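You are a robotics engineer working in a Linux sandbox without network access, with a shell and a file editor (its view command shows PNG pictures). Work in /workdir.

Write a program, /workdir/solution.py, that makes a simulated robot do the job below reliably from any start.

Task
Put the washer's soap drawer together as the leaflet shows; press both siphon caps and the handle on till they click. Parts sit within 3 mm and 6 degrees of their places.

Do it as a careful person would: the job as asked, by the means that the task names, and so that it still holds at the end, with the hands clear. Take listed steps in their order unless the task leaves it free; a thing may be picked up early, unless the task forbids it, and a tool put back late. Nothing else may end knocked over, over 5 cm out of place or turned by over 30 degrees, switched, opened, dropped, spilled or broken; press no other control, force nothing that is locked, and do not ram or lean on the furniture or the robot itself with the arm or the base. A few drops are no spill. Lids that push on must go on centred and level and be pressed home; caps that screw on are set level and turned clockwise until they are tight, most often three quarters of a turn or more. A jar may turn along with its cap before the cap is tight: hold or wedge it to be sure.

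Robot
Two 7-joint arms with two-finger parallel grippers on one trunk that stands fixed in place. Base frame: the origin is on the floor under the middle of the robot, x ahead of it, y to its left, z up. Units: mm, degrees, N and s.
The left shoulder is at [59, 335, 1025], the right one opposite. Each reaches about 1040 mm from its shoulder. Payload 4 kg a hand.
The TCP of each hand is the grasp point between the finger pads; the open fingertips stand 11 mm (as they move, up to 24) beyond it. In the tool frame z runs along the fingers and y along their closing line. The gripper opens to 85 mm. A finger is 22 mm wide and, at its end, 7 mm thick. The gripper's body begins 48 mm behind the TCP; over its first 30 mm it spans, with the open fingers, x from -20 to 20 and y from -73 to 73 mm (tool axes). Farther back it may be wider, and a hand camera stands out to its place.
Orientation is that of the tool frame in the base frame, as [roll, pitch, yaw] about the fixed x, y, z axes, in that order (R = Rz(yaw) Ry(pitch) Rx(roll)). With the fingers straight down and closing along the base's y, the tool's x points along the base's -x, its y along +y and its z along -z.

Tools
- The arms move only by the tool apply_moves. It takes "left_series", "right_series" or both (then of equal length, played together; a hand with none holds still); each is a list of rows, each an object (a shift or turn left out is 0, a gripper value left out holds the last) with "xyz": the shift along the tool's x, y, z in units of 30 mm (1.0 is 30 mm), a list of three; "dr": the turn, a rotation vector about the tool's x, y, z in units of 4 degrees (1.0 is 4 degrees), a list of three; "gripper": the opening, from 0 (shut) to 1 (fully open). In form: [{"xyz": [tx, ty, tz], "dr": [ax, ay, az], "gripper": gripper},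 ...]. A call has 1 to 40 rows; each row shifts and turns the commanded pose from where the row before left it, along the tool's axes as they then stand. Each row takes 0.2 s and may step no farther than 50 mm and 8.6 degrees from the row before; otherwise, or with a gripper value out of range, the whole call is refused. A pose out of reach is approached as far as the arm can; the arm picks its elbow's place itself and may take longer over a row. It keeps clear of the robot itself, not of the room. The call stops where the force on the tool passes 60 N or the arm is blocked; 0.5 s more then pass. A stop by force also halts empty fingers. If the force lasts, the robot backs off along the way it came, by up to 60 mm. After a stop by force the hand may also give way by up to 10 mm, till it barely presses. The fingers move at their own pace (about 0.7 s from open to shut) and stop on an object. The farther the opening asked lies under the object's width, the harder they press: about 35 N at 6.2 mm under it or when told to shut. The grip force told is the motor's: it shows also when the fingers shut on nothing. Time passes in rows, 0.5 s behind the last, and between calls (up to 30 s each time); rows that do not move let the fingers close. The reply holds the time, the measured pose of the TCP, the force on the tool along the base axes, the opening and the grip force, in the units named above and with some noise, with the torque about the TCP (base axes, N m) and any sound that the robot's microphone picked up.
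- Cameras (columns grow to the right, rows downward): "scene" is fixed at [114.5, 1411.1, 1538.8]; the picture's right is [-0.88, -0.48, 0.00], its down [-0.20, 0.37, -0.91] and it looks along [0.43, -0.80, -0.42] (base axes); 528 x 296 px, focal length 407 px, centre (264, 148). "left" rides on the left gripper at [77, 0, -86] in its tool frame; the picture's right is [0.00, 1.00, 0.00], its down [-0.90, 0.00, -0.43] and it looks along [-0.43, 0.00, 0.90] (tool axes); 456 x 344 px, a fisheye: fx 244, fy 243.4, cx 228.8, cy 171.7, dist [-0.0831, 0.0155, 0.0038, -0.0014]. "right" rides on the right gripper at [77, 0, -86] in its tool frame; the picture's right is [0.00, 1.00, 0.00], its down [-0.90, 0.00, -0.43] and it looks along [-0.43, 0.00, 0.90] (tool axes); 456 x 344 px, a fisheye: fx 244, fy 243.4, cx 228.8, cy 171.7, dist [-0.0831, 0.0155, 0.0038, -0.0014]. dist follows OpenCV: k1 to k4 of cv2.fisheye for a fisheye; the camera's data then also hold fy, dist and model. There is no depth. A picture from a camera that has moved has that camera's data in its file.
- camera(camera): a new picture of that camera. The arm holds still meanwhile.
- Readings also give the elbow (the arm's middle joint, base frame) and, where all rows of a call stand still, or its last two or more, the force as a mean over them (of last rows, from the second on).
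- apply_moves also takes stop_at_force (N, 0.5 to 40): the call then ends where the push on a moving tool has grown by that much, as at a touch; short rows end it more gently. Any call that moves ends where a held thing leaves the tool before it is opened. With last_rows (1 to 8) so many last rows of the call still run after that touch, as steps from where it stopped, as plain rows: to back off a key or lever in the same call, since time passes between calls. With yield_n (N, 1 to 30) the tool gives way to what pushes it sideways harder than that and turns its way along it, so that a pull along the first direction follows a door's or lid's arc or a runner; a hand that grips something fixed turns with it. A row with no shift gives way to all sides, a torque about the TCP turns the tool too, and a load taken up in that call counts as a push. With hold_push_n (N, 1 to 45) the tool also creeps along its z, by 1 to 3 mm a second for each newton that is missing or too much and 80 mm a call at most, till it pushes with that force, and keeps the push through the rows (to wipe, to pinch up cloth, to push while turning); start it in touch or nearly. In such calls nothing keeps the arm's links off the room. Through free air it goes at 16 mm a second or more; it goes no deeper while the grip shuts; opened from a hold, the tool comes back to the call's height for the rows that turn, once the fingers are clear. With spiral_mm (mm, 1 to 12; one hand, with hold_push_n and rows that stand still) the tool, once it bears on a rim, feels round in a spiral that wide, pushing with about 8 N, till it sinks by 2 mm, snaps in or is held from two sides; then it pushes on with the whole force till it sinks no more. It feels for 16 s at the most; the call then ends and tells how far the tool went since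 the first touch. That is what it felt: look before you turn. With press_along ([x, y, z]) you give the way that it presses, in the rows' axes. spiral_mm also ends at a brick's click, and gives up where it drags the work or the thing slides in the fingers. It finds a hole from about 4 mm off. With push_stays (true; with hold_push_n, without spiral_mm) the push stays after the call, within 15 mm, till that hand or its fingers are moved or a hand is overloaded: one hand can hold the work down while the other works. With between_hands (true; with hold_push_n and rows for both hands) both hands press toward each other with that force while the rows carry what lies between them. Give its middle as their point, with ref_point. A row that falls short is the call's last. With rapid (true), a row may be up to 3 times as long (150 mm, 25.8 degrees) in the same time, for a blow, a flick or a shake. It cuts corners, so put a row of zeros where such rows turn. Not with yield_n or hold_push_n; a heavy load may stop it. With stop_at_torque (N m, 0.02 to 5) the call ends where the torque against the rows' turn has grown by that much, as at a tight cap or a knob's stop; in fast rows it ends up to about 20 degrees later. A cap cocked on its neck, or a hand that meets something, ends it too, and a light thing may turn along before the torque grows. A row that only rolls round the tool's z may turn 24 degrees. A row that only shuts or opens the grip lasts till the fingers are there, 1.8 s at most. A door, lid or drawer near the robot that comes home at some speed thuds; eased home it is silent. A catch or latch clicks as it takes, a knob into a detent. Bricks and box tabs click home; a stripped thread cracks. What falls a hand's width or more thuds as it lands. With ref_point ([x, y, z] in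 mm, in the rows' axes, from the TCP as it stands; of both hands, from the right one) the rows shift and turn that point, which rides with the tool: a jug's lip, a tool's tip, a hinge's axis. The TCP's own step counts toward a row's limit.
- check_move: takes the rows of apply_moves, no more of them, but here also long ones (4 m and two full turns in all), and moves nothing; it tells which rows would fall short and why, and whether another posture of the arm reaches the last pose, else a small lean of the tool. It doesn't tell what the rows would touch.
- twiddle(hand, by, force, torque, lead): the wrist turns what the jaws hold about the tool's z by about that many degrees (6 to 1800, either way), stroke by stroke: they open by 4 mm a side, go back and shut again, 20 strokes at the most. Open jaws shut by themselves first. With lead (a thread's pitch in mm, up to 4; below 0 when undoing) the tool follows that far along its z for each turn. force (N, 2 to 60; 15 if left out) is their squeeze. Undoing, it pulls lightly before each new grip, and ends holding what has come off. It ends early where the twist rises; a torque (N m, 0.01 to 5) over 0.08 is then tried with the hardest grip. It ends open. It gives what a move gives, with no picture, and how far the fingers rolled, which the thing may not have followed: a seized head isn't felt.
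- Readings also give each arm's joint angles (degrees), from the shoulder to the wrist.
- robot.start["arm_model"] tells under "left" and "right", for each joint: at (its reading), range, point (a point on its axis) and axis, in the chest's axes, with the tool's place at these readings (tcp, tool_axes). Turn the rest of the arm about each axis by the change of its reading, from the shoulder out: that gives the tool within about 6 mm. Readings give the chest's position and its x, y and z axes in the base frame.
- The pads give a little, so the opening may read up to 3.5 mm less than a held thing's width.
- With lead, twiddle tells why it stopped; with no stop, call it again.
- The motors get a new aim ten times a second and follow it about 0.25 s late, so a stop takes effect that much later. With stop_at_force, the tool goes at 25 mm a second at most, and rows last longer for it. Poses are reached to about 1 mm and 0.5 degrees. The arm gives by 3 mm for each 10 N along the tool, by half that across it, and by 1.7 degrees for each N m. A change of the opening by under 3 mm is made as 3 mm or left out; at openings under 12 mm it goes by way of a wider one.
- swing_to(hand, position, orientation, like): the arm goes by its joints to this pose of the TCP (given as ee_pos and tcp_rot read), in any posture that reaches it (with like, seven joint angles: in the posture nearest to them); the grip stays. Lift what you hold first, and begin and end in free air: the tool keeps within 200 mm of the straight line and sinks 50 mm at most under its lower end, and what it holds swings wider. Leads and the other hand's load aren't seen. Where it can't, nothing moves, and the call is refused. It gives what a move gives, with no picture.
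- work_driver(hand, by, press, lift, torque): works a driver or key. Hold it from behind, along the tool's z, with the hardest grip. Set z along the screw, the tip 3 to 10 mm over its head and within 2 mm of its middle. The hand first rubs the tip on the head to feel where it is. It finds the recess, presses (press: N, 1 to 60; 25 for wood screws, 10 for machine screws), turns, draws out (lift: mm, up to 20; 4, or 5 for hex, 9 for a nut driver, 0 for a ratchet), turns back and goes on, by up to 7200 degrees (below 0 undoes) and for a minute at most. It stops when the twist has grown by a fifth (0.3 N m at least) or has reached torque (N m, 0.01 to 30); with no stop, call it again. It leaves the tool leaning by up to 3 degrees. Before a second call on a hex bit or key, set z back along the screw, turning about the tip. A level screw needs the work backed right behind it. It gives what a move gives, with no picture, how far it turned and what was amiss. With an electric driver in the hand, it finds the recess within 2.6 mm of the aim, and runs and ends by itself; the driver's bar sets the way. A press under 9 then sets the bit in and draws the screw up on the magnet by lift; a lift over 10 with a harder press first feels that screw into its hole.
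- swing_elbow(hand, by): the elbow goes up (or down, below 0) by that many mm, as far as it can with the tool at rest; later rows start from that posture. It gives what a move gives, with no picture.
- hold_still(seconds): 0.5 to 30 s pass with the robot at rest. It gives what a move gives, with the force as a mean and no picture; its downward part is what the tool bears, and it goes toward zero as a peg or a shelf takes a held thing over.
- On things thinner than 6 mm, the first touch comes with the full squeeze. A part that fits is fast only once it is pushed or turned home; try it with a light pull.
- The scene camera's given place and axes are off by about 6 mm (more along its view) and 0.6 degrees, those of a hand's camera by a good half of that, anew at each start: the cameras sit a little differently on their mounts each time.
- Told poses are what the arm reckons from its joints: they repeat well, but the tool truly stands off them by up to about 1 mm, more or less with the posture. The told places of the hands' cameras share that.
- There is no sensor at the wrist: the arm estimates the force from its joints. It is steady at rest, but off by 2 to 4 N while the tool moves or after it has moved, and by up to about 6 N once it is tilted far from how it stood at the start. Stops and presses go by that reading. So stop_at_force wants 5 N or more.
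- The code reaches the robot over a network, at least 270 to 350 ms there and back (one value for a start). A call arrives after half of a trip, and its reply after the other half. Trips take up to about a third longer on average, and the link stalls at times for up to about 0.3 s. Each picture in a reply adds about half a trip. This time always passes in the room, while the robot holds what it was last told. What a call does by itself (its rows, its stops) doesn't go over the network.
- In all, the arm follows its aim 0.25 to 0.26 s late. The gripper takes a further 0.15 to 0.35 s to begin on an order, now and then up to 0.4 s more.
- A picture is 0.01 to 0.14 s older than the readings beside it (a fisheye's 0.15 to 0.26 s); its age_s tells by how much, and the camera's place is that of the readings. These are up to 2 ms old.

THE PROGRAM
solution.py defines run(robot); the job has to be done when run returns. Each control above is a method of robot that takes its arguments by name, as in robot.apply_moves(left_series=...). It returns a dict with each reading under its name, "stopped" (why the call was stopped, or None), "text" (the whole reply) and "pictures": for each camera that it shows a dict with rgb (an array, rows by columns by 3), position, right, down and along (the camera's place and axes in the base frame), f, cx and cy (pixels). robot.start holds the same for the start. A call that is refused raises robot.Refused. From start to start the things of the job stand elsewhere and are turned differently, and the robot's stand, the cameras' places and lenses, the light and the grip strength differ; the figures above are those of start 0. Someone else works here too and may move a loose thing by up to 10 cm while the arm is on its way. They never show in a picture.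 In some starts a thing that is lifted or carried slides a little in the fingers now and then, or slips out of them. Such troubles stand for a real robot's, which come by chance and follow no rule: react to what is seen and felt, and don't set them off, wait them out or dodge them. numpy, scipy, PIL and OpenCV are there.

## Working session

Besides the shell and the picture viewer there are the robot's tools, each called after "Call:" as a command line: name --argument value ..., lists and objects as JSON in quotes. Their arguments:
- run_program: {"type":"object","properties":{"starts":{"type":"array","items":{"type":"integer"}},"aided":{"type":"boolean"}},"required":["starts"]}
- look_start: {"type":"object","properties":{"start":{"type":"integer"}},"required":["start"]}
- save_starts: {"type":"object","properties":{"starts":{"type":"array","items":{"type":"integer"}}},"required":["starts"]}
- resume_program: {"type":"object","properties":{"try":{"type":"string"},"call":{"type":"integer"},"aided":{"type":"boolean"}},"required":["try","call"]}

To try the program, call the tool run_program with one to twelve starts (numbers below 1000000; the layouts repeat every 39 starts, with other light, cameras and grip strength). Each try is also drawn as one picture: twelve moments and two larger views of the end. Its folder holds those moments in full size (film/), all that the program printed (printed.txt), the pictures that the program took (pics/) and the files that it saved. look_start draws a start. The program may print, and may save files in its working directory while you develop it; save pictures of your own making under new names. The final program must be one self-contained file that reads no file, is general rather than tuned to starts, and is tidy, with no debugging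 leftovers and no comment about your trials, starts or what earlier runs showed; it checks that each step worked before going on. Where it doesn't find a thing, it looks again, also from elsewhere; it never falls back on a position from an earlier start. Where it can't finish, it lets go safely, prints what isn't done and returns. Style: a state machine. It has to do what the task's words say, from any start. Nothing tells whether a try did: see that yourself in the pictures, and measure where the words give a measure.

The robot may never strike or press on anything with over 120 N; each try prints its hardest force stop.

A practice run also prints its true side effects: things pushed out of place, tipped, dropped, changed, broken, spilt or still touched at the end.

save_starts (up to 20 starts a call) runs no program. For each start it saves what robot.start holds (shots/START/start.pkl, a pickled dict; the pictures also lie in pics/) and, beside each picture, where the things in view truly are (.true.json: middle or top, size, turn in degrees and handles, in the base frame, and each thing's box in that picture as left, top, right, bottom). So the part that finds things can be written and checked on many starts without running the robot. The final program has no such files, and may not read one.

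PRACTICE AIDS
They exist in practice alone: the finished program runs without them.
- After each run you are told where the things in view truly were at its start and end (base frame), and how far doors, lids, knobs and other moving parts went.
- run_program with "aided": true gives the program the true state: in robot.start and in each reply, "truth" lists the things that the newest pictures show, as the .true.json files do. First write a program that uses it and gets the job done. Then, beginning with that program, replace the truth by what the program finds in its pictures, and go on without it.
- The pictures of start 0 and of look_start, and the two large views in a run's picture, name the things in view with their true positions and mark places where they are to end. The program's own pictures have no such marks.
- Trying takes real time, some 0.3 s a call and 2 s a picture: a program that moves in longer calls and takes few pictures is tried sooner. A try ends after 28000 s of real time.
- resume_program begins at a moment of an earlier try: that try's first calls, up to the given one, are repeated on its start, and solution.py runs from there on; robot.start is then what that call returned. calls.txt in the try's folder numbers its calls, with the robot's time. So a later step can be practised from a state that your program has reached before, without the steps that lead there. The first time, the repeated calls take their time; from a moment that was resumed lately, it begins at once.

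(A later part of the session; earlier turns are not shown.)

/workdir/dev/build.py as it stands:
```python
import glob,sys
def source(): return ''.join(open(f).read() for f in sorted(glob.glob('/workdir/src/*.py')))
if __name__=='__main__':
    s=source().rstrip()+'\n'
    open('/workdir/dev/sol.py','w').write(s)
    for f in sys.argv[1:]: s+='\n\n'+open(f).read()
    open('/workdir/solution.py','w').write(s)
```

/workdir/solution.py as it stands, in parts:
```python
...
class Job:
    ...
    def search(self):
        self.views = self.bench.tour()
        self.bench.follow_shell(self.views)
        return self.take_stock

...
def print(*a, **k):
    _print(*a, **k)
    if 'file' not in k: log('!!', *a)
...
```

Call:
run_program --starts '[68,70,71,72,73,74,75,115,116,147,52,186]' --aided true

```text
start 68: the program ran to its end; ended at 1197 s after 491 calls; force stops 0; side effects: none; picture: runs/055_start68/film.png
truly, at the start (base frame, mm): long divider middle [428.0, 30.0, 785.0], turned -90.0 degrees; short divider middle [613.0, -160.0, 784.0], turned -90.0 degrees; gel flap middle [613.0, -240.0, 784.0], turned -90.0 degrees; sieve middle [513.0, -160.0, 784.0], turned -90.0 degrees; short divider middle [513.0, -240.0, 784.0], turned -90.0 degrees; softener cover middle [433.0, 276.0, 763.0], turned -90.0 degrees; front panel middle [578.0, 350.0, 790.0], turned 180.0 degrees; siphon cap middle [547.0, -209.0, 761.0], turned 127.0 degrees; siphon cap middle [398.0, -146.0, 761.0], turned -154.0 degrees; drawer handle middle [521.0, 184.0, 758.0], turned 177.0 degrees; soap drawer job board middle [528.0, 50.0, 752.0], turned -90.0 degrees; soap drawer shell middle [583.0, 34.0, 778.0], turned -90.0 degrees; soap drawer leaflet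 middle [787.0, 59.0, 873.0], turned -89.0 degrees
truly, at the end (base frame, mm): long divider middle [583.0, 29.0, 789.0], turned -90.0 degrees; short divider middle [550.0, 49.0, 788.0], turned 90.0 degrees; gel flap middle [617.0, 70.0, 788.0], turned 90.0 degrees; sieve middle [617.0, -56.0, 788.0], turned -90.0 degrees; short divider middle [549.0, -21.0, 788.0], turned -90.0 degrees; softener cover middle [550.0, 99.0, 813.0], turned -90.0 degrees; front panel middle [583.0, 158.0, 790.0], turned -180.0 degrees; siphon cap middle [549.0, 79.0, 775.0], turned -12.0 degrees; siphon cap middle [549.0, 14.0, 775.0], turned 1.0 degrees; drawer handle middle [583.0, 176.0, 795.0], turned -180.0 degrees
The drawer is put together.

start 70: the program ran to its end; ended at 1493 s after 591 calls; force stops 0; side effects: none; picture: runs/055_start70/film.png
truly, at the start (base frame, mm): long divider middle [328.0, -70.0, 785.0], turned -90.0 degrees; short divider middle [513.0, -260.0, 784.0], turned -90.0 degrees; gel flap middle [513.0, -340.0, 784.0], turned -90.0 degrees; sieve middle [413.0, -260.0, 784.0], turned -90.0 degrees; short divider middle [413.0, -340.0, 784.0], turned -90.0 degrees; softener cover middle [349.0, 232.0, 763.0], turned -89.0 degrees; front panel middle [478.0, 250.0, 790.0], turned 180.0 degrees; siphon cap middle [333.0, -419.0, 751.0], turned 5.0 degrees; siphon cap middle [466.0, -221.0, 761.0], turned -114.0 degrees; drawer handle middle [557.0, 149.0, 767.0], turned -124.0 degrees; soap drawer shell middle [483.0, -66.0, 778.0], turned -90.0 degrees; soap drawer job board middle [428.0, -50.0, 752.0], turned -90.0 degrees; soap drawer leaflet middle [688.0, -56.0, 873.0], turned -92.0 degrees
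truly, at the end (base frame, mm): long divider middle [483.0, -71.0, 789.0], turned -90.0 degrees; short divider middle [450.0, -51.0, 788.0], turned -90.0 degrees; gel flap middle [518.0, -31.0, 788.0], turned -90.0 degrees; sieve middle [517.0, -155.0, 788.0], turned -90.0 degrees; short divider middle [450.0, -121.0, 788.0], turned -90.0 degrees; softener cover middle [450.0, -1.0, 813.0], turned -90.0 degrees; front panel middle [482.0, 58.0, 790.0], turned -180.0 degrees; siphon cap middle [449.0, -86.0, 775.0], turned 78.0 degrees; siphon cap middle [449.0, -21.0, 775.0], turned 102.0 degrees; drawer handle middle [482.0, 77.0, 795.0], turned 0.0 degrees
back_out: the short divider does not go in
take: the short divider left the fingers
aim: the sieve left the fingers
The drawer is put together.

start 71: the program ran to its end; ended at 1368 s after 542 calls; force stops 0; side effects: none; picture: runs/055_start71/film.png
truly, at the start (base frame, mm): long divider middle [378.0, -120.0, 785.0], turned -90.0 degrees; short divider middle [563.0, -310.0, 784.0], turned -90.0 degrees; gel flap middle [563.0, -390.0, 784.0], turned -90.0 degrees; sieve middle [463.0, -310.0, 784.0], turned -90.0 degrees; short divider middle [463.0, -390.0, 784.0], turned -90.0 degrees; softener cover middle [375.0, 64.0, 763.0], turned 169.0 degrees; front panel middle [528.0, 200.0, 790.0], turned 180.0 degrees; siphon cap middle [680.0, -400.0, 751.0], turned -152.0 degrees; siphon cap middle [370.0, -262.0, 761.0], turned -22.0 degrees; drawer handle middle [428.0, -90.0, 758.0], turned 86.0 degrees; soap drawer job board middle [478.0, -100.0, 752.0], turned -90.0 degrees; soap drawer shell middle [533.0, -116.0, 778.0], turned -90.0 degrees; soap drawer leaflet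 middle [735.0, -100.0, 873.0], turned -90.0 degrees
truly, at the end (base frame, mm): long divider middle [534.0, -121.0, 789.0], turned -90.0 degrees; short divider middle [500.0, -101.0, 788.0], turned -89.0 degrees; gel flap middle [568.0, -80.0, 788.0], turned -90.0 degrees; sieve middle [567.0, -206.0, 788.0], turned -90.0 degrees; short divider middle [499.0, -171.0, 788.0], turned -89.0 degrees; softener cover middle [499.0, -51.0, 813.0], turned -90.0 degrees; front panel middle [532.0, 8.0, 790.0], turned -180.0 degrees; siphon cap middle [500.0, -136.0, 775.0], turned 23.0 degrees; drawer handle middle [532.0, 27.0, 795.0], turned -180.0 degrees
recheck: the handle is not seen in its place
The drawer is put together.

start 72: the program ran to its end; ended at 1243 s after 523 calls; force stops 0; side effects: none; picture: runs/055_start72/film.png
truly, at the start (base frame, mm): long divider middle [528.0, 80.0, 785.0], turned -90.0 degrees; short divider middle [713.0, -110.0, 784.0], turned -90.0 degrees; gel flap middle [713.0, -190.0, 784.0], turned -90.0 degrees; sieve middle [613.0, -110.0, 784.0], turned -90.0 degrees; short divider middle [613.0, -190.0, 784.0], turned -90.0 degrees; softener cover middle [541.0, 290.0, 763.0], turned -54.0 degrees; front panel middle [678.0, 400.0, 790.0], turned 180.0 degrees; siphon cap middle [572.0, -3.0, 761.0], turned 129.0 degrees; siphon cap middle [740.0, -232.0, 761.0], turned -79.0 degrees; drawer handle middle [724.0, 280.0, 761.0], turned -9.0 degrees; soap drawer shell middle [683.0, 84.0, 778.0], turned -90.0 degrees; soap drawer job board middle [628.0, 100.0, 752.0], turned -90.0 degrees
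truly, at the end (base frame, mm): long divider middle [684.0, 79.0, 789.0], turned -90.0 degrees; short divider middle [650.0, 99.0, 788.0], turned -90.0 degrees; gel flap middle [718.0, 119.0, 788.0], turned -90.0 degrees; sieve middle [717.0, -6.0, 788.0], turned -91.0 degrees; short divider middle [650.0, 29.0, 788.0], turned -90.0 degrees; softener cover middle [650.0, 149.0, 813.0], turned -91.0 degrees; front panel middle [685.0, 208.0, 790.0], turned 180.0 degrees; siphon cap middle [650.0, 129.0, 775.0], turned 10.0 degrees; siphon cap middle [650.0, 64.0, 775.0], turned -78.0 degrees; drawer handle middle [685.0, 227.0, 795.0], turned 180.0 degrees
The drawer is put together.

start 73: the program ran to its end; ended at 1223 s after 502 calls; force stops 0; side effects: none; picture: runs/055_start73/film.png
truly, at the start (base frame, mm): long divider middle [428.0, -70.0, 785.0], turned -90.0 degrees; short divider middle [613.0, -260.0, 784.0], turned -90.0 degrees; gel flap middle [613.0, -340.0, 784.0], turned -90.0 degrees; sieve middle [513.0, -260.0, 784.0], turned -90.0 degrees; short divider middle [513.0, -340.0, 784.0], turned -90.0 degrees; softener cover middle [418.0, 271.0, 763.0], turned 78.0 degrees; front panel middle [578.0, 250.0, 790.0], turned 180.0 degrees; siphon cap middle [539.0, -418.0, 751.0], turned -61.0 degrees; siphon cap middle [553.0, -233.0, 761.0], turned 38.0 degrees; drawer handle middle [504.0, 156.0, 758.0], turned -130.0 degrees; soap drawer shell middle [583.0, -66.0, 778.0], turned -90.0 degrees; soap drawer job board middle [528.0, -50.0, 752.0], turned -90.0 degrees; soap drawer leaflet middle [786.0, -31.0, 873.0], turned -89.0 degrees
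truly, at the end (base frame, mm): long divider middle [584.0, -72.0, 789.0], turned -90.0 degrees; short divider middle [550.0, -51.0, 788.0], turned -90.0 degrees; gel flap middle [618.0, -32.0, 788.0], turned -89.0 degrees; sieve middle [617.0, -156.0, 788.0], turned -90.0 degrees; short divider middle [550.0, -121.0, 788.0], turned -91.0 degrees; softener cover middle [550.0, -1.0, 813.0], turned -90.0 degrees; front panel middle [584.0, 58.0, 790.0], turned 180.0 degrees; siphon cap middle [550.0, -21.0, 775.0], turned 146.0 degrees; siphon cap middle [550.0, -86.0, 775.0], turned 128.0 degrees; drawer handle middle [584.0, 76.0, 795.0], turned 180.0 degrees
The drawer is put together.

start 74: the program ran to its end; ended at 1260 s after 524 calls; force stops 0; side effects: none; picture: runs/055_start74/film.png
truly, at the start (base frame, mm): long divider middle [378.0, -20.0, 785.0], turned -90.0 degrees; short divider middle [563.0, -210.0, 784.0], turned -90.0 degrees; gel flap middle [563.0, -290.0, 784.0], turned -90.0 degrees; sieve middle [463.0, -210.0, 784.0], turned -90.0 degrees; short divider middle [463.0, -290.0, 784.0], turned -90.0 degrees; softener cover middle [383.0, 226.0, 763.0], turned -90.0 degrees; front panel middle [528.0, 300.0, 790.0], turned 180.0 degrees; siphon cap middle [527.0, -256.0, 761.0], turned -33.0 degrees; siphon cap middle [525.0, -178.0, 761.0], turned -149.0 degrees; drawer handle middle [478.0, 182.0, 758.0], turned 160.0 degrees; soap drawer shell middle [533.0, -16.0, 778.0], turned -90.0 degrees; soap drawer job board middle [478.0, 0.0, 752.0], turned -90.0 degrees; soap drawer leaflet middle [740.0, 68.0, 873.0], turned -91.0 degrees
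truly, at the end (base frame, mm): long divider middle [533.0, -21.0, 789.0], turned -90.0 degrees; short divider middle [499.0, -1.0, 788.0], turned 90.0 degrees; gel flap middle [567.0, 20.0, 788.0], turned -90.0 degrees; sieve middle [567.0, -106.0, 788.0], turned -90.0 degrees; short divider middle [500.0, -71.0, 788.0], turned -90.0 degrees; softener cover middle [499.0, 48.0, 813.0], turned -90.0 degrees; front panel middle [533.0, 108.0, 790.0], turned -180.0 degrees; siphon cap middle [499.0, 29.0, 775.0], turned 50.0 degrees; siphon cap middle [499.0, -36.0, 775.0], turned -49.0 degrees; drawer handle middle [533.0, 127.0, 795.0], turned -180.0 degrees
The drawer is put together.

start 75: the program ran to its end; ended at 1195 s after 503 calls; force stops 0; side effects: none; picture: runs/055_start75/film.png
truly, at the start (base frame, mm): long divider middle [478.0, -20.0, 785.0], turned -90.0 degrees; short divider middle [663.0, -210.0, 784.0], turned -90.0 degrees; gel flap middle [663.0, -290.0, 784.0], turned -90.0 degrees; sieve middle [563.0, -210.0, 784.0], turned -90.0 degrees; short divider middle [563.0, -290.0, 784.0], turned -90.0 degrees; softener cover middle [515.0, 174.0, 763.0], turned 85.0 degrees; front panel middle [628.0, 300.0, 790.0], turned 180.0 degrees; siphon cap middle [704.0, -174.0, 761.0], turned 111.0 degrees; siphon cap middle [469.0, -187.0, 761.0], turned 7.0 degrees; drawer handle middle [629.0, 245.0, 758.0], turned 171.0 degrees; soap drawer job board middle [578.0, 0.0, 752.0], turned -90.0 degrees; soap drawer shell middle [633.0, -16.0, 778.0], turned -90.0 degrees; soap drawer leaflet middle [835.0, 0.0, 873.0], turned -90.0 degrees
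truly, at the end (base frame, mm): long divider middle [633.0, -22.0, 789.0], turned -90.0 degrees; short divider middle [599.0, -1.0, 788.0], turned -90.0 degrees; gel flap middle [667.0, 18.0, 788.0], turned -90.0 degrees; sieve middle [667.0, -107.0, 788.0], turned -90.0 degrees; short divider middle [599.0, -71.0, 788.0], turned -90.0 degrees; softener cover middle [599.0, 49.0, 813.0], turned -90.0 degrees; front panel middle [634.0, 108.0, 790.0], turned 180.0 degrees; siphon cap middle [599.0, -36.0, 775.0], turned 21.0 degrees; siphon cap middle [599.0, 29.0, 775.0], turned -3.0 degrees; drawer handle middle [634.0, 127.0, 795.0], turned 180.0 degrees
reach: the siphon cap is not where it was
The drawer is put together.

start 115: the program ran to its end; ended at 1235 s after 505 calls; force stops 0; side effects: none; picture: runs/055_start115/film.png
truly, at the start (base frame, mm): long divider middle [378.0, 30.0, 785.0], turned -90.0 degrees; short divider middle [563.0, -160.0, 784.0], turned -90.0 degrees; gel flap middle [563.0, -240.0, 784.0], turned -90.0 degrees; sieve middle [463.0, -160.0, 784.0], turned -90.0 degrees; short divider middle [463.0, -240.0, 784.0], turned -90.0 degrees; softener cover middle [370.0, 333.0, 763.0], turned 104.0 degrees; front panel middle [528.0, 350.0, 790.0], turned 180.0 degrees; siphon cap middle [540.0, -273.0, 761.0], turned -155.0 degrees; siphon cap middle [425.0, 27.0, 761.0], turned 64.0 degrees; drawer handle middle [426.0, 189.0, 758.0], turned -78.0 degrees; soap drawer shell middle [533.0, 34.0, 778.0], turned -90.0 degrees; soap drawer job board middle [478.0, 50.0, 752.0], turned -90.0 degrees; soap drawer leaflet middle [738.0, 38.0, 873.0], turned -89.0 degrees
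truly, at the end (base frame, mm): long divider middle [533.0, 29.0, 789.0], turned -90.0 degrees; short divider middle [499.0, 49.0, 788.0], turned -89.0 degrees; gel flap middle [568.0, 69.0, 788.0], turned 90.0 degrees; sieve middle [567.0, -56.0, 788.0], turned -90.0 degrees; short divider middle [499.0, -21.0, 788.0], turned -90.0 degrees; softener cover middle [499.0, 99.0, 813.0], turned -90.0 degrees; front panel middle [533.0, 158.0, 790.0], turned -180.0 degrees; siphon cap middle [500.0, 14.0, 775.0], turned 43.0 degrees; siphon cap middle [499.0, 79.0, 775.0], turned 113.0 degrees; drawer handle middle [533.0, 177.0, 795.0], turned -180.0 degrees
The drawer is put together.

start 116: the program ran to its end; ended at 1280 s after 523 calls; force stops 0; side effects: none; picture: runs/055_start116/film.png
truly, at the start (base frame, mm): long divider middle [428.0, 80.0, 785.0], turned -90.0 degrees; short divider middle [613.0, -110.0, 784.0], turned -90.0 degrees; gel flap middle [613.0, -190.0, 784.0], turned -90.0 degrees; sieve middle [513.0, -110.0, 784.0], turned -90.0 degrees; short divider middle [513.0, -190.0, 784.0], turned -90.0 degrees; softener cover middle [420.0, 300.0, 763.0], turned -104.0 degrees; front panel middle [578.0, 400.0, 790.0], turned 180.0 degrees; siphon cap middle [466.0, 40.0, 761.0], turned -166.0 degrees; siphon cap middle [396.0, -71.0, 761.0], turned 41.0 degrees; drawer handle middle [652.0, 458.0, 753.0], turned -18.0 degrees; soap drawer shell middle [583.0, 84.0, 778.0], turned -90.0 degrees; soap drawer job board middle [528.0, 100.0, 752.0], turned -90.0 degrees; soap drawer leaflet middle [785.0, 100.0, 873.0], turned -90.0 degrees
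truly, at the end (base frame, mm): long divider middle [583.0, 79.0, 789.0], turned -90.0 degrees; short divider middle [549.0, 99.0, 788.0], turned 90.0 degrees; gel flap middle [617.0, 119.0, 788.0], turned 91.0 degrees; sieve middle [617.0, -6.0, 788.0], turned -90.0 degrees; short divider middle [550.0, 29.0, 788.0], turned -90.0 degrees; softener cover middle [549.0, 148.0, 813.0], turned -89.0 degrees; front panel middle [583.0, 208.0, 790.0], turned -180.0 degrees; siphon cap middle [549.0, 129.0, 775.0], turned 59.0 degrees; siphon cap middle [549.0, 64.0, 775.0], turned -23.0 degrees; drawer handle middle [583.0, 227.0, 795.0], turned -180.0 degrees
take: the long divider left the fingers
take: the sieve left the fingers
The drawer is put together.

start 147: the program ran to its end; ended at 1301 s after 532 calls; force stops 0; side effects: none; picture: runs/055_start147/film.png
truly, at the start (base frame, mm): long divider middle [528.0, -70.0, 785.0], turned -90.0 degrees; short divider middle [713.0, -260.0, 784.0], turned -90.0 degrees; gel flap middle [713.0, -340.0, 784.0], turned -90.0 degrees; sieve middle [613.0, -260.0, 784.0], turned -90.0 degrees; short divider middle [613.0, -340.0, 784.0], turned -90.0 degrees; softener cover middle [547.0, 149.0, 763.0], turned -47.0 degrees; front panel middle [678.0, 250.0, 790.0], turned 180.0 degrees; siphon cap middle [799.0, -277.0, 751.0], turned 50.0 degrees; siphon cap middle [532.0, -368.0, 761.0], turned 57.0 degrees; drawer handle middle [536.0, 300.0, 756.0], turned -57.0 degrees; soap drawer job board middle [628.0, -50.0, 752.0], turned -90.0 degrees; soap drawer shell middle [683.0, -66.0, 778.0], turned -90.0 degrees
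truly, at the end (base frame, mm): long divider middle [684.0, -71.0, 789.0], turned -90.0 degrees; short divider middle [650.0, -51.0, 788.0], turned -90.0 degrees; gel flap middle [719.0, -32.0, 788.0], turned -89.0 degrees; sieve middle [717.0, -156.0, 788.0], turned -90.0 degrees; short divider middle [650.0, -121.0, 788.0], turned -90.0 degrees; softener cover middle [650.0, -1.0, 813.0], turned -90.0 degrees; front panel middle [684.0, 58.0, 790.0], turned -180.0 degrees; siphon cap middle [650.0, -86.0, 775.0], turned -124.0 degrees; siphon cap middle [650.0, -21.0, 775.0], turned -148.0 degrees; drawer handle middle [684.0, 77.0, 795.0], turned -180.0 degrees
The drawer is put together.

start 52: the program ran to its end; ended at 1305 s after 536 calls; force stops 0; side effects: none; picture: runs/055_start52/film.png
truly, at the start (base frame, mm): long divider middle [428.0, -20.0, 785.0], turned -90.0 degrees; short divider middle [613.0, -210.0, 784.0], turned -90.0 degrees; gel flap middle [613.0, -290.0, 784.0], turned -90.0 degrees; sieve middle [513.0, -210.0, 784.0], turned -90.0 degrees; short divider middle [513.0, -290.0, 784.0], turned -90.0 degrees; softener cover middle [453.0, 210.0, 763.0], turned -179.0 degrees; front panel middle [578.0, 300.0, 790.0], turned 180.0 degrees; siphon cap middle [398.0, -332.0, 761.0], turned -41.0 degrees; siphon cap middle [485.0, -85.0, 761.0], turned -33.0 degrees; drawer handle middle [588.0, 210.0, 770.0], turned 0.0 degrees; soap drawer shell middle [583.0, -16.0, 778.0], turned -90.0 degrees; soap drawer job board middle [528.0, 0.0, 752.0], turned -90.0 degrees; soap drawer leaflet middle [785.0, 0.0, 873.0], turned -90.0 degrees
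truly, at the end (base frame, mm): long divider middle [583.0, -21.0, 789.0], turned -90.0 degrees; short divider middle [550.0, -1.0, 788.0], turned -90.0 degrees; gel flap middle [618.0, 19.0, 788.0], turned -90.0 degrees; sieve middle [618.0, -105.0, 788.0], turned -90.0 degrees; short divider middle [549.0, -71.0, 788.0], turned -90.0 degrees; softener cover middle [550.0, 48.0, 813.0], turned -90.0 degrees; front panel middle [584.0, 108.0, 790.0], turned -180.0 degrees; siphon cap middle [550.0, 29.0, 775.0], turned 15.0 degrees; siphon cap middle [550.0, -36.0, 775.0], turned 47.0 degrees; drawer handle middle [584.0, 127.0, 795.0], turned -180.0 degrees
The drawer is put together.

start 186: the program ran to its end; ended at 1422 s after 582 calls; force stops 0; side effects: none; picture: runs/055_start186/film.png
truly, at the start (base frame, mm): long divider middle [528.0, -70.0, 785.0], turned -90.0 degrees; short divider middle [713.0, -260.0, 784.0], turned -90.0 degrees; gel flap middle [713.0, -340.0, 784.0], turned -90.0 degrees; sieve middle [613.0, -260.0, 784.0], turned -90.0 degrees; short divider middle [613.0, -340.0, 784.0], turned -90.0 degrees; softener cover middle [547.0, 149.0, 763.0], turned -47.0 degrees; front panel middle [678.0, 250.0, 790.0], turned 180.0 degrees; siphon cap middle [799.0, -277.0, 751.0], turned 50.0 degrees; siphon cap middle [532.0, -368.0, 761.0], turned 57.0 degrees; drawer handle middle [536.0, 300.0, 756.0], turned -57.0 degrees; soap drawer job board middle [628.0, -50.0, 752.0], turned -90.0 degrees; soap drawer shell middle [683.0, -66.0, 778.0], turned -90.0 degrees; soap drawer leaflet middle [884.0, -46.0, 873.0], turned -90.0 degrees
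truly, at the end (base frame, mm): long divider middle [684.0, -71.0, 789.0], turned -90.0 degrees; short divider middle [650.0, -51.0, 788.0], turned -90.0 degrees; gel flap middle [718.0, -31.0, 788.0], turned 91.0 degrees; sieve middle [718.0, -156.0, 788.0], turned -90.0 degrees; short divider middle [650.0, -121.0, 788.0], turned -91.0 degrees; softener cover middle [651.0, -2.0, 813.0], turned -90.0 degrees; front panel middle [684.0, 58.0, 790.0], turned 180.0 degrees; siphon cap middle [650.0, -86.0, 775.0], turned -28.0 degrees; siphon cap middle [650.0, -21.0, 775.0], turned 117.0 degrees; drawer handle middle [684.0, 77.0, 795.0], turned 180.0 degrees
set_down: the siphon cap left the fingers
aim: the gel flap left the fingers
reach: the gel flap is not where it was
The drawer is put together.
```

```bash
cd /workdir/dev; echo --- 71; ./lg 055_start71 "== aim \[handle" 190 | tail -45; echo; echo --- 70; grep -n -B14 -A3 "does not go in" ../runs/055_start70/log.txt | sed 's/head pan, tilt: \[[^]]*\]\( | \)\?//' | cut -c1-200
```

```text
--- 71
== aim [handle] t=1220 cpu=219 views=87 call=491
  gauge handle 0.68 moved [-1.1, 0.1, 0.5, 1, -0.5, 0.4] to place [-0.6, -0.7, 18, 1, -0.6, 0.2] shell [0.1, -0.3, 0, 0, 0, -0] [-0.1, 0.7, -0] [87, 88, 89, 90]
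== fit [handle] t=1272 cpu=238 views=91 call=507
   call r 3  F [-1, 3, -0] open 14.0 36.8 [0.2, -0.7, 11.6, -1.7, -0.3, 0] 
   call r 7 s12 F [0, 3, -0] open 14.0 36.6 [0.8, -0.1, 4.3, -1.7, -0.3, 0] 
   call r 4 s14 F [-1, 6, -1] open 14.0 36.4 [0.2, -0.3, 1.3, -1.3, -0.3, 0] 
== press [handle] t=1292 cpu=238 views=91 call=510
   call r 3  F [1, 8, -2] open 14.0 37.3 [0, -0.5, 0.2, -0.8, -0.4, -0.2] heard: snap
   call r 3  F [-1, 4, -1] open 14.0 36.6 [0.1, -0.3, 0.7, -0.6, -0.4, -0.2] 
== check [handle] t=1303 cpu=238 views=91 call=516
  gauge handle 0.82 moved [0.2, -2.2, 1.1, -7.7, -0, -0.1] to place [0.1, -2.1, -0.2, -6.5, -0.2, -0.2] shell [-0.4, -0, 0.1, 0, 0, 0] [1.2, -1.4, -0.2] [91, 92]
== recheck [handle] t=1303 cpu=239 views=93 call=518
  gauge handle 0.75 moved [-0.5, -2.1, -1, -5.3, -0.1, -0.1] to place [-0.1, -1.8, -0.1, -5.1, 0, -0.1] shell [-0.1, -0.2, -0.5, -0.1, -0, 0] [0.6, 0.1, 0.1] [91, 92, 93, 94, 95]
!! recheck: the handle is not seen in its place
== find [handle] t=1341 cpu=245 views=96 call=533
  spot handle True [54.2, 126.7, 44.9] [-0, 1, 0.09] [0.64] [0, -0.6, -0.4] [96, 97]
== finish [handle] t=1358 cpu=250 views=98 call=539
!! The drawer is put together.

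--- 70
168-  plan right final w 4 tilts [1.0, 0.0] slack [24.0, 27.0] room [8.0, 8.0] to [22.0, -0.0, 4.0]
169-== reach [short divider] t=658 cpu=141 views=45 call=259
170-  reach [0.96] [-0.2, -0.1, -0.6, 0.7, 0.1, 0.1] [-0.0, 0.0, 0.5]
171-== take [short divider] t=667 cpu=142 views=46 call=263
172-   call r 7 {'stop_at_force': 10} F [1.0, 1.0, -2.0] open 13.6 0.0  
173-   call r 3  F [1.0, 1.0, -1.0] open 4.1 36.6  
174-   call r 7 {'stop_at_force': 11} F [-1.0, 0.0, -5.0] open 4.1 37.2  
175-== aim [short divider] t=678 cpu=142 views=46 call=268
176-  gauge short divider 0.72 moved [-0.4, -0.2, -6.4, -0.7, -0.0, -0.2] to place [2.3, 0.7, 63.3, -0.2, -8.1, -0.0] shell [-0.0, -0.1, 0.1, -0.0, 0.0, 0.0] [-0.7, -0.5, 7.5] [46, 47]
177-== fit [short divider] t=689 cpu=147 views=48 call=274
178-   call r 3  F [2.0, 3.0, -1.0] open 4.1 36.7 [2.2, -0.0, 63.4, -0.1, -8.2, -0.0] 
179-   call r 23 {'stop_at_force': 12} F [-0.0, 1.0, -2.0] open 4.1 37.0 [1.9, 1.5, 57.0, 0.3, -3.5, 0.0] stopped in row 17 (right hand): the force on the tool changed by as much as was asked; the com
180-   short right [13.3, 3.5] goal [450.0, -51.0, 879.0] [0.0, 0.01, -1.0] model [509.0, 10.0, 53.0, 44.0] q [53.0, 31.0, 24.0, 98.0, -14.0, 51.0, -23.0] elbow [195.0, -159.0, 1385.0]
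181-== back_out [short divider] t=699 cpu=147 views=48 call=276
182:!! back_out: the short divider does not go in
183-== recover [short divider] t=700 cpu=147 views=48 call=277
184-== aim [short divider] t=700 cpu=147 views=48 call=277
185-  gauge short divider 0.87 moved [0.5, -1.6, -6.6, -1.0, -1.0, 0.6] to place [3.3, -0.9, 63.1, -1.1, -9.0, 0.7] shell [-0.0, 0.1, -0.0, 0.0, 0.0, -0.0] [-0.4, -0.8, 0.2] [48, 49]
```

```bash
cd /workdir; cat src/10_head.py src/40_arm.py
```

```text
"""Puts the washer's soap drawer together in the order of the leaflet.

Every part is found in the hand cameras' pictures by fitting its drawing to them, and is
measured again in the fingers, just over its place, before it is put in.  A state machine
(class Job) takes each part through find, take, aim, fit and check.  Units: mm, degrees, N.
"""
import copy
import heapq
import itertools
from collections import namedtuple
from functools import cached_property, lru_cache, partial

import cv2
import numpy as np
from scipy.linalg import block_diag
from scipy.spatial import cKDTree
from scipy.spatial.distance import cdist
from scipy.spatial.transform import Rotation


class Trouble(Exception):
    """A step did not work out; the state machine looks again."""


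# ------------------------------------------------------------------ poses (4 x 4 matrices)

X, Y, Z = np.eye(3)


def unit(vector):
    return vector / (np.linalg.norm(vector, axis=-1, keepdims=True) + 1e-12)


def pose(position=(0, 0, 0), axes=np.eye(3)):
    result = np.eye(4)
    result[:3, :3], result[:3, 3] = axes, position
    return result


def shift(x=0.0, y=0.0, z=0.0):
    return pose((x, y, z))


def turn(axis, degrees, about=np.zeros(3)):
    axes = Rotation.from_rotvec(unit(np.asarray(axis, float)) * degrees, degrees=True).as_matrix()
    return pose(about - axes @ about, axes)


def inverse(frame):
    return pose(-frame[:3, :3].T @ frame[:3, 3], frame[:3, :3].T)


def carry(frame, points):
    return np.asarray(points, float) @ frame[:3, :3].T + frame[:3, 3]


def nudge(steps):
    """Pose, or poses, of six numbers each: a shift and a rotation vector."""
    steps = np.asarray(steps, float)
    result = np.tile(np.eye(4), steps.shape[:-1] + (1, 1))
    result[..., :3, :3] = Rotation.from_rotvec(steps[..., 3:], degrees=True).as_matrix()
    result[..., :3, 3] = steps[..., :3]
    return result


def offset(origin, frame):
    """The six numbers that lead from one pose to another, in the axes of the first."""
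    step = inverse(origin) @ frame
    return np.r_[step[:3, 3], Rotation.from_matrix(step[:3, :3]).as_rotvec(degrees=True)]


def apart(one, other):
    """Distance and angle between two poses."""
    step = offset(one, other)
    return np.linalg.norm(step[:3]), np.linalg.norm(step[3:])


def angle(one, other):
    return np.degrees(np.arccos(np.clip((unit(one) * unit(other)).sum(-1), -1, 1)))


def frame_of(position, z_axis, y_hint):
    z_axis = unit(np.asarray(z_axis, float))
    x_axis = unit(np.cross(y_hint, z_axis))
    return pose(position, np.column_stack([x_axis, np.cross(z_axis, x_axis), z_axis]))


def above(tool, height):
    """A tool pose raised in the plane of its fingers, so that they slide off what they stand round."""
    return pose(unit(Z - tool[2, 1] * tool[:3, 1]) * height) @ tool


def righted(tool, share):
    """A tool pose with a share of its lean taken out."""
    return turn(np.cross(Z, tool[:3, 2]), share * angle(tool[:3, 2], -Z), about=tool[:3, 3]) @ tool


def heading(azimuth, elevation=0.0):
    a, e = np.radians([azimuth, elevation])
    return np.array([np.cos(a) * np.cos(e), np.sin(a) * np.cos(e), np.sin(e)])


# ------------------------------------------------------------------ the arms

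UPPER_ARM, FOREARM, WRIST = 421.0, 314.0, 309.0
USUAL_POSTURE = [-40, 18, -13, 90, 0, 75, 60]
FOREARM_SHAPE = Shape(rods=[(0, 0, -45, FOREARM, 48)], spacing=15)

# The wrist's distance from the shoulder, the forearm's roll, the wrist's bend and twist, and the axis of the bend.
Posture = namedtuple("Posture", "reach roll bend twist hinge")


def blend(start, end, step=30.0, turn_step=7.5):
    """Poses in even steps along the straight way from one pose to another."""
    way = offset(start, end)
    count = max(1, int(np.ceil(max(np.linalg.norm(way[:3]) / step, np.linalg.norm(way[3:]) / turn_step) - 1e-6)))
    return list(start @ nudge(np.arange(1, count + 1)[:, None] / count * way))


class Arm:
    """One arm: its reach, its moves, its camera and the part it holds."""

    def __init__(self, robot, name, readings):
        self.robot, self.name, self.readings = robot, name, readings
        self.side = 1 if name == "left" else -1
        self.shoulder = np.array([59.0, 335.0 * self.side, 1025.0])
        self.mount, self.white = np.zeros(6), np.full(3, 210, np.float32)
        self.aim, self.load, self.hold, self.way_back, self.clicks = self.tool, None, None, None, 0

    def reading(self, key):
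        return np.asarray(self.readings[f"{self.name}_{key}"], float)

    @property
    def tool(self):
        return pose(self.reading("ee_pos"), Rotation.from_euler("xyz", self.reading("tcp_rot"), degrees=True).as_matrix())

    @property
    def opening(self):
        return float(np.clip(self.reading("opening"), 0, FULL_OPENING))

    @property
    def flipped(self):
        """Whether the shoulder or the wrist is bent the other way than usual."""
        angles = self.reading("joint angles")
        return abs(angles[0]) > 105 or abs(angles[2]) > 120 or angles[5] < 0

    @property
    def hand(self):
        return Body(hand_shape(round(self.opening)), self.tool)

    @property
    def limbs(self):
        wrist = carry(self.tool, -WRIST * Z)
        return [self.hand, Body(FOREARM_SHAPE, frame_of(wrist, self.reading("elbow") - wrist, (1, 2, 3)))]

    def joints(self, tools):
        """Where the wrist and the elbow will be at these tool poses."""
        wrist = tools[..., :3, 3] - WRIST * tools[..., :3, 2]
        span = wrist - self.shoulder
        reach = np.linalg.norm(span, axis=-1, keepdims=True)
        along = np.minimum((UPPER_ARM ** 2 - FOREARM ** 2 + reach ** 2) / (2 * reach), UPPER_ARM)
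        outward = unit(np.cross(Z, span)) * self.side
        up = unit(np.cross(span, outward)) * self.side
        return wrist, self.shoulder + unit(span) * along + (0.988 * up + 0.155 * outward) * np.sqrt(UPPER_ARM ** 2 - along ** 2)

    def bones(self, tool):
        """Points along the middle of the arm, from the back of the hand to the shoulder."""
        corners = [carry(tool, -130 * Z), *self.joints(tool), self.shoulder]
        return np.vstack([np.linspace(start, end, 9) for start, end in zip(corners, corners[1:])])

    def posture(self, tools):
        """How the arm will stand at these tool poses."""
        (wrist, elbow), forward = self.joints(tools), tools[..., :3, 2]
        forearm = unit(wrist - elbow)
        hinge = unit(np.cross(forward, forearm))
        twist = np.degrees(np.arctan2((hinge * tools[..., :3, 0]).sum(-1), (hinge * tools[..., :3, 1]).sum(-1)))
        return Posture(np.linalg.norm(wrist - self.shoulder, axis=-1), angle(hinge, np.cross(forearm, elbow - self.shoulder)),
                       angle(forearm, forward), twist, hinge)

    def trespass(self, tools):
        """How far the wrist would be over on the other arm's side."""
        return np.maximum(-self.side * (tools[..., 1, 3] - WRIST * tools[..., 1, 2]), 0)

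    def slack(self, tools):
        """Roughly how many degrees the tightest joint has to spare at these tool poses."""
        tools = np.asarray(tools)
        reach, roll, bend, twist, _ = self.posture(tools)
        return np.min([(724 - reach) / 2, (reach - 280) / 2, (105 - roll) / 1.5, bend - 20, 111 - bend, 158 - np.abs(twist),
                       (270 - self.trespass(tools)) / 3], axis=0)

    def sweep(self, corners):
        """Poses along straight lines through the corners; the wrist untwists the way it can."""
        poses, all_twists = [], self.posture(np.array(corners)).twist
        all_twists[0] += 360 * np.round((self.side * self.reading("joint angles")[6] - all_twists[0]) / 360)
        for start, end, twists in zip(corners, corners[1:], zip(all_twists, all_twists[1:])):
            stride = 30.0 if self.load else 42.0
            count = 1 + int(max(apart(start, end)[0] / stride, angle(start[:3, 2], end[:3, 2]) / 4,
                                abs(twists[1] - twists[0]) / 7))
            for share in np.arange(1, count + 1) / count:
                between = start + (end - start) * share
                hinge = self.posture(frame_of(between[:3, 3], between[:3, 2], (1, 2, 3))).hinge
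                poses.append(frame_of(between[:3, 3], between[:3, 2], hinge)
                             @ turn(Z, twists[0] + (twists[1] - twists[0]) * share))
        return poses

    def call(self, rows, **options):
        return self.note(self.robot.apply_moves(**{f"{self.name}_series": rows}, **options))

    def swing(self, goal):
        """Goes by the joints to a pose in the usual posture; tells whether there was a way."""
        angles = Rotation.from_matrix(goal[:3, :3]).as_euler("xyz", degrees=True)
        try:
            self.note(self.robot.swing_to(hand=self.name, position=goal[:3, 3].tolist(), orientation=angles.tolist(),
                                          like=USUAL_POSTURE))
        except self.robot.Refused:
            return False
        self.aim = self.tool
        return True

    def raise_elbow(self):
        elbow, usual = self.reading("elbow"), self.joints(self.tool)[1]
        if np.linalg.norm(elbow - usual) > 75 and elbow[2] < usual[2] - 3:
            self.note(self.robot.swing_elbow(hand=self.name, by=float(usual[2] - elbow[2])))

    def can_follow(self, poses):
        rows = self.rows(poses[::-1 - len(poses) // 40][::-1], np.inf, np.inf)
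        return "fall short" not in self.robot.check_move(**{f"{self.name}_series": rows})["text"]

    def note(self, reply):
        self.readings.update(reply)
        sounds = " ".join(line for line in reply["text"].splitlines() if "heard" in line)
        self.clicks += sounds.count("snap") + sounds.count("click") - sounds.count("pop")
        if self.load:
            self.load.pose = self.tool @ inverse(self.hold)
        return reply["stopped"]

    def rows(self, poses, step, turn_step):
        steps = [self.aim]
        for target in poses:
            steps += blend(steps[-1], target, step, turn_step)
        ways = [offset(before, after) for before, after in zip(steps, steps[1:])]
        return [{"xyz": (way[:3] / 30).tolist(), "dr": (way[3:] / 4).tolist()} for way in ways]

    def follow(self, poses, step=45.0, turn_step=8.4, **options):
        """Runs through the poses; returns why it was stopped, or None."""
        rows, stopped = self.rows(poses, step, turn_step) + [{}, {}], None
        while rows and not stopped:
            stopped, rows = self.call(rows[:40], **options), rows[40:]
        self.aim = self.tool if stopped else poses[-1]
        if self.load and not self.holding():
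            raise Trouble(f"the {self.load.name} left the fingers")
        return stopped

    def move(self, poses, step=45.0, within=2.5):
        """A move through free air, which has to arrive; what is left over is taken out once."""
        stopped = self.follow(poses, step)
        distance, degrees = apart(self.tool, poses[-1])
        if not stopped and within < max(distance, 2 * degrees) < 15:
            self.aim = self.tool
            stopped = self.follow(poses[-1:])
            distance, degrees = apart(self.tool, poses[-1])
        if stopped or distance > 4 or degrees > 2:
            self.aim = self.tool
            raise Trouble(f"the {self.name} hand did not get to its place ({stopped or 'out of reach'})")

    def trim(self, target):
        self.move([target], within=0.9)

    def feel_round(self, way):
        """Feels in a small spiral for the hole, pushing lightly along a way."""
        self.call([{}] * 3, hold_push_n=10, spiral_mm=4, press_along=(way @ self.tool[:3, :3]).tolist())
        self.aim = self.tool

    def push(self, way, force, depth=45.0):
        """Pushes harder step by step, giving way to the side, till something clicks; then it eases off."""
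        rest, clicks, start = self.reading("force"), self.clicks, self.tool
        for _ in range(20):
            felt = self.reading("force") - rest
            if self.clicks > clicks or -felt @ way > force or (self.tool - start)[:3, 3] @ way > depth:
                break
            if self.follow([pose(3 * way + 0.3 * (felt - way * (felt @ way))) @ self.aim]):
                break
        self.follow([self.tool], step=8)
        return self.clicks > clicks

    def set_fingers(self, opening):
        self.call([{"gripper": min(opening / FULL_OPENING, 1.0)}, {}, {}])

    def open_round(self, width, gap):
        self.set_fingers(max(width + 2 * gap, 13))

    def grasp(self, part, grip):
        self.set_fingers(0)
        if not self.holding() or not part.narrowest(grip) - 4.5 < self.opening < grip.width + 2.5:
            raise Trouble(f"the fingers did not get hold of the {part.name}")

    def holding(self):
        return self.opening > 0.8 and self.reading("grasp_force") > 8
```

```bash
cd /workdir/dev; python3 build.py; cp -r ../src ../tmp/src_055; python3 - <<'E'
import ast,re,collections
s=open('/workdir/solution.py').read(); t=ast.parse(s)
words=collections.Counter(re.findall(r'[A-Za-z_][A-Za-z_0-9]*',re.sub(r'""".*?"""','',s,flags=re.S)))
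defs=set()
for n in ast.walk(t):
    if isinstance(n,(ast.FunctionDef,ast.ClassDef)): defs.add(n.name)
    if isinstance(n,ast.Name) and isinstance(n.ctx,ast.Store): defs.add(n.id)
    if isinstance(n,ast.Attribute) and isinstance(n.ctx,ast.Store): defs.add(n.attr)
    if isinstance(n,ast.alias): defs.add(n.asname or n.name)
print('once only:',[d for d in defs if words[d]<2])
for f in ast.walk(t):
    if isinstance(f,ast.FunctionDef):
        st={n.id for n in ast.walk(f) if isinstance(n,ast.Name) and isinstance(n.ctx,ast.Store)}|{a.arg for a in f.args.args}
        ld={n.id for n in ast.walk(f) if isinstance(n,ast.Name) and isinstance(n.ctx,ast.Load)}
        u=st-ld-{'_','self'}
        if u: print(f.name,u)
print('longest',max(map(len,s.split('\n'))),'lines',s.count('\n'))
print([l.strip() for l in s.split('\n') if re.search(r'open\(|pickle|truth|\bprint\(|trial|debug|start \d',l)])
E
```

```text
once only: []
entry {'eye', 'grown'}
edges {'eye'}
narrowest {'grip'}
cramped {'arm'}
cramped {'arm'}
longest 137 lines 2348
['print(f"{state.__name__}: {trouble}")', 'print("Not done: " + ", ".join(missing) if missing else "The drawer is put together.")']
```

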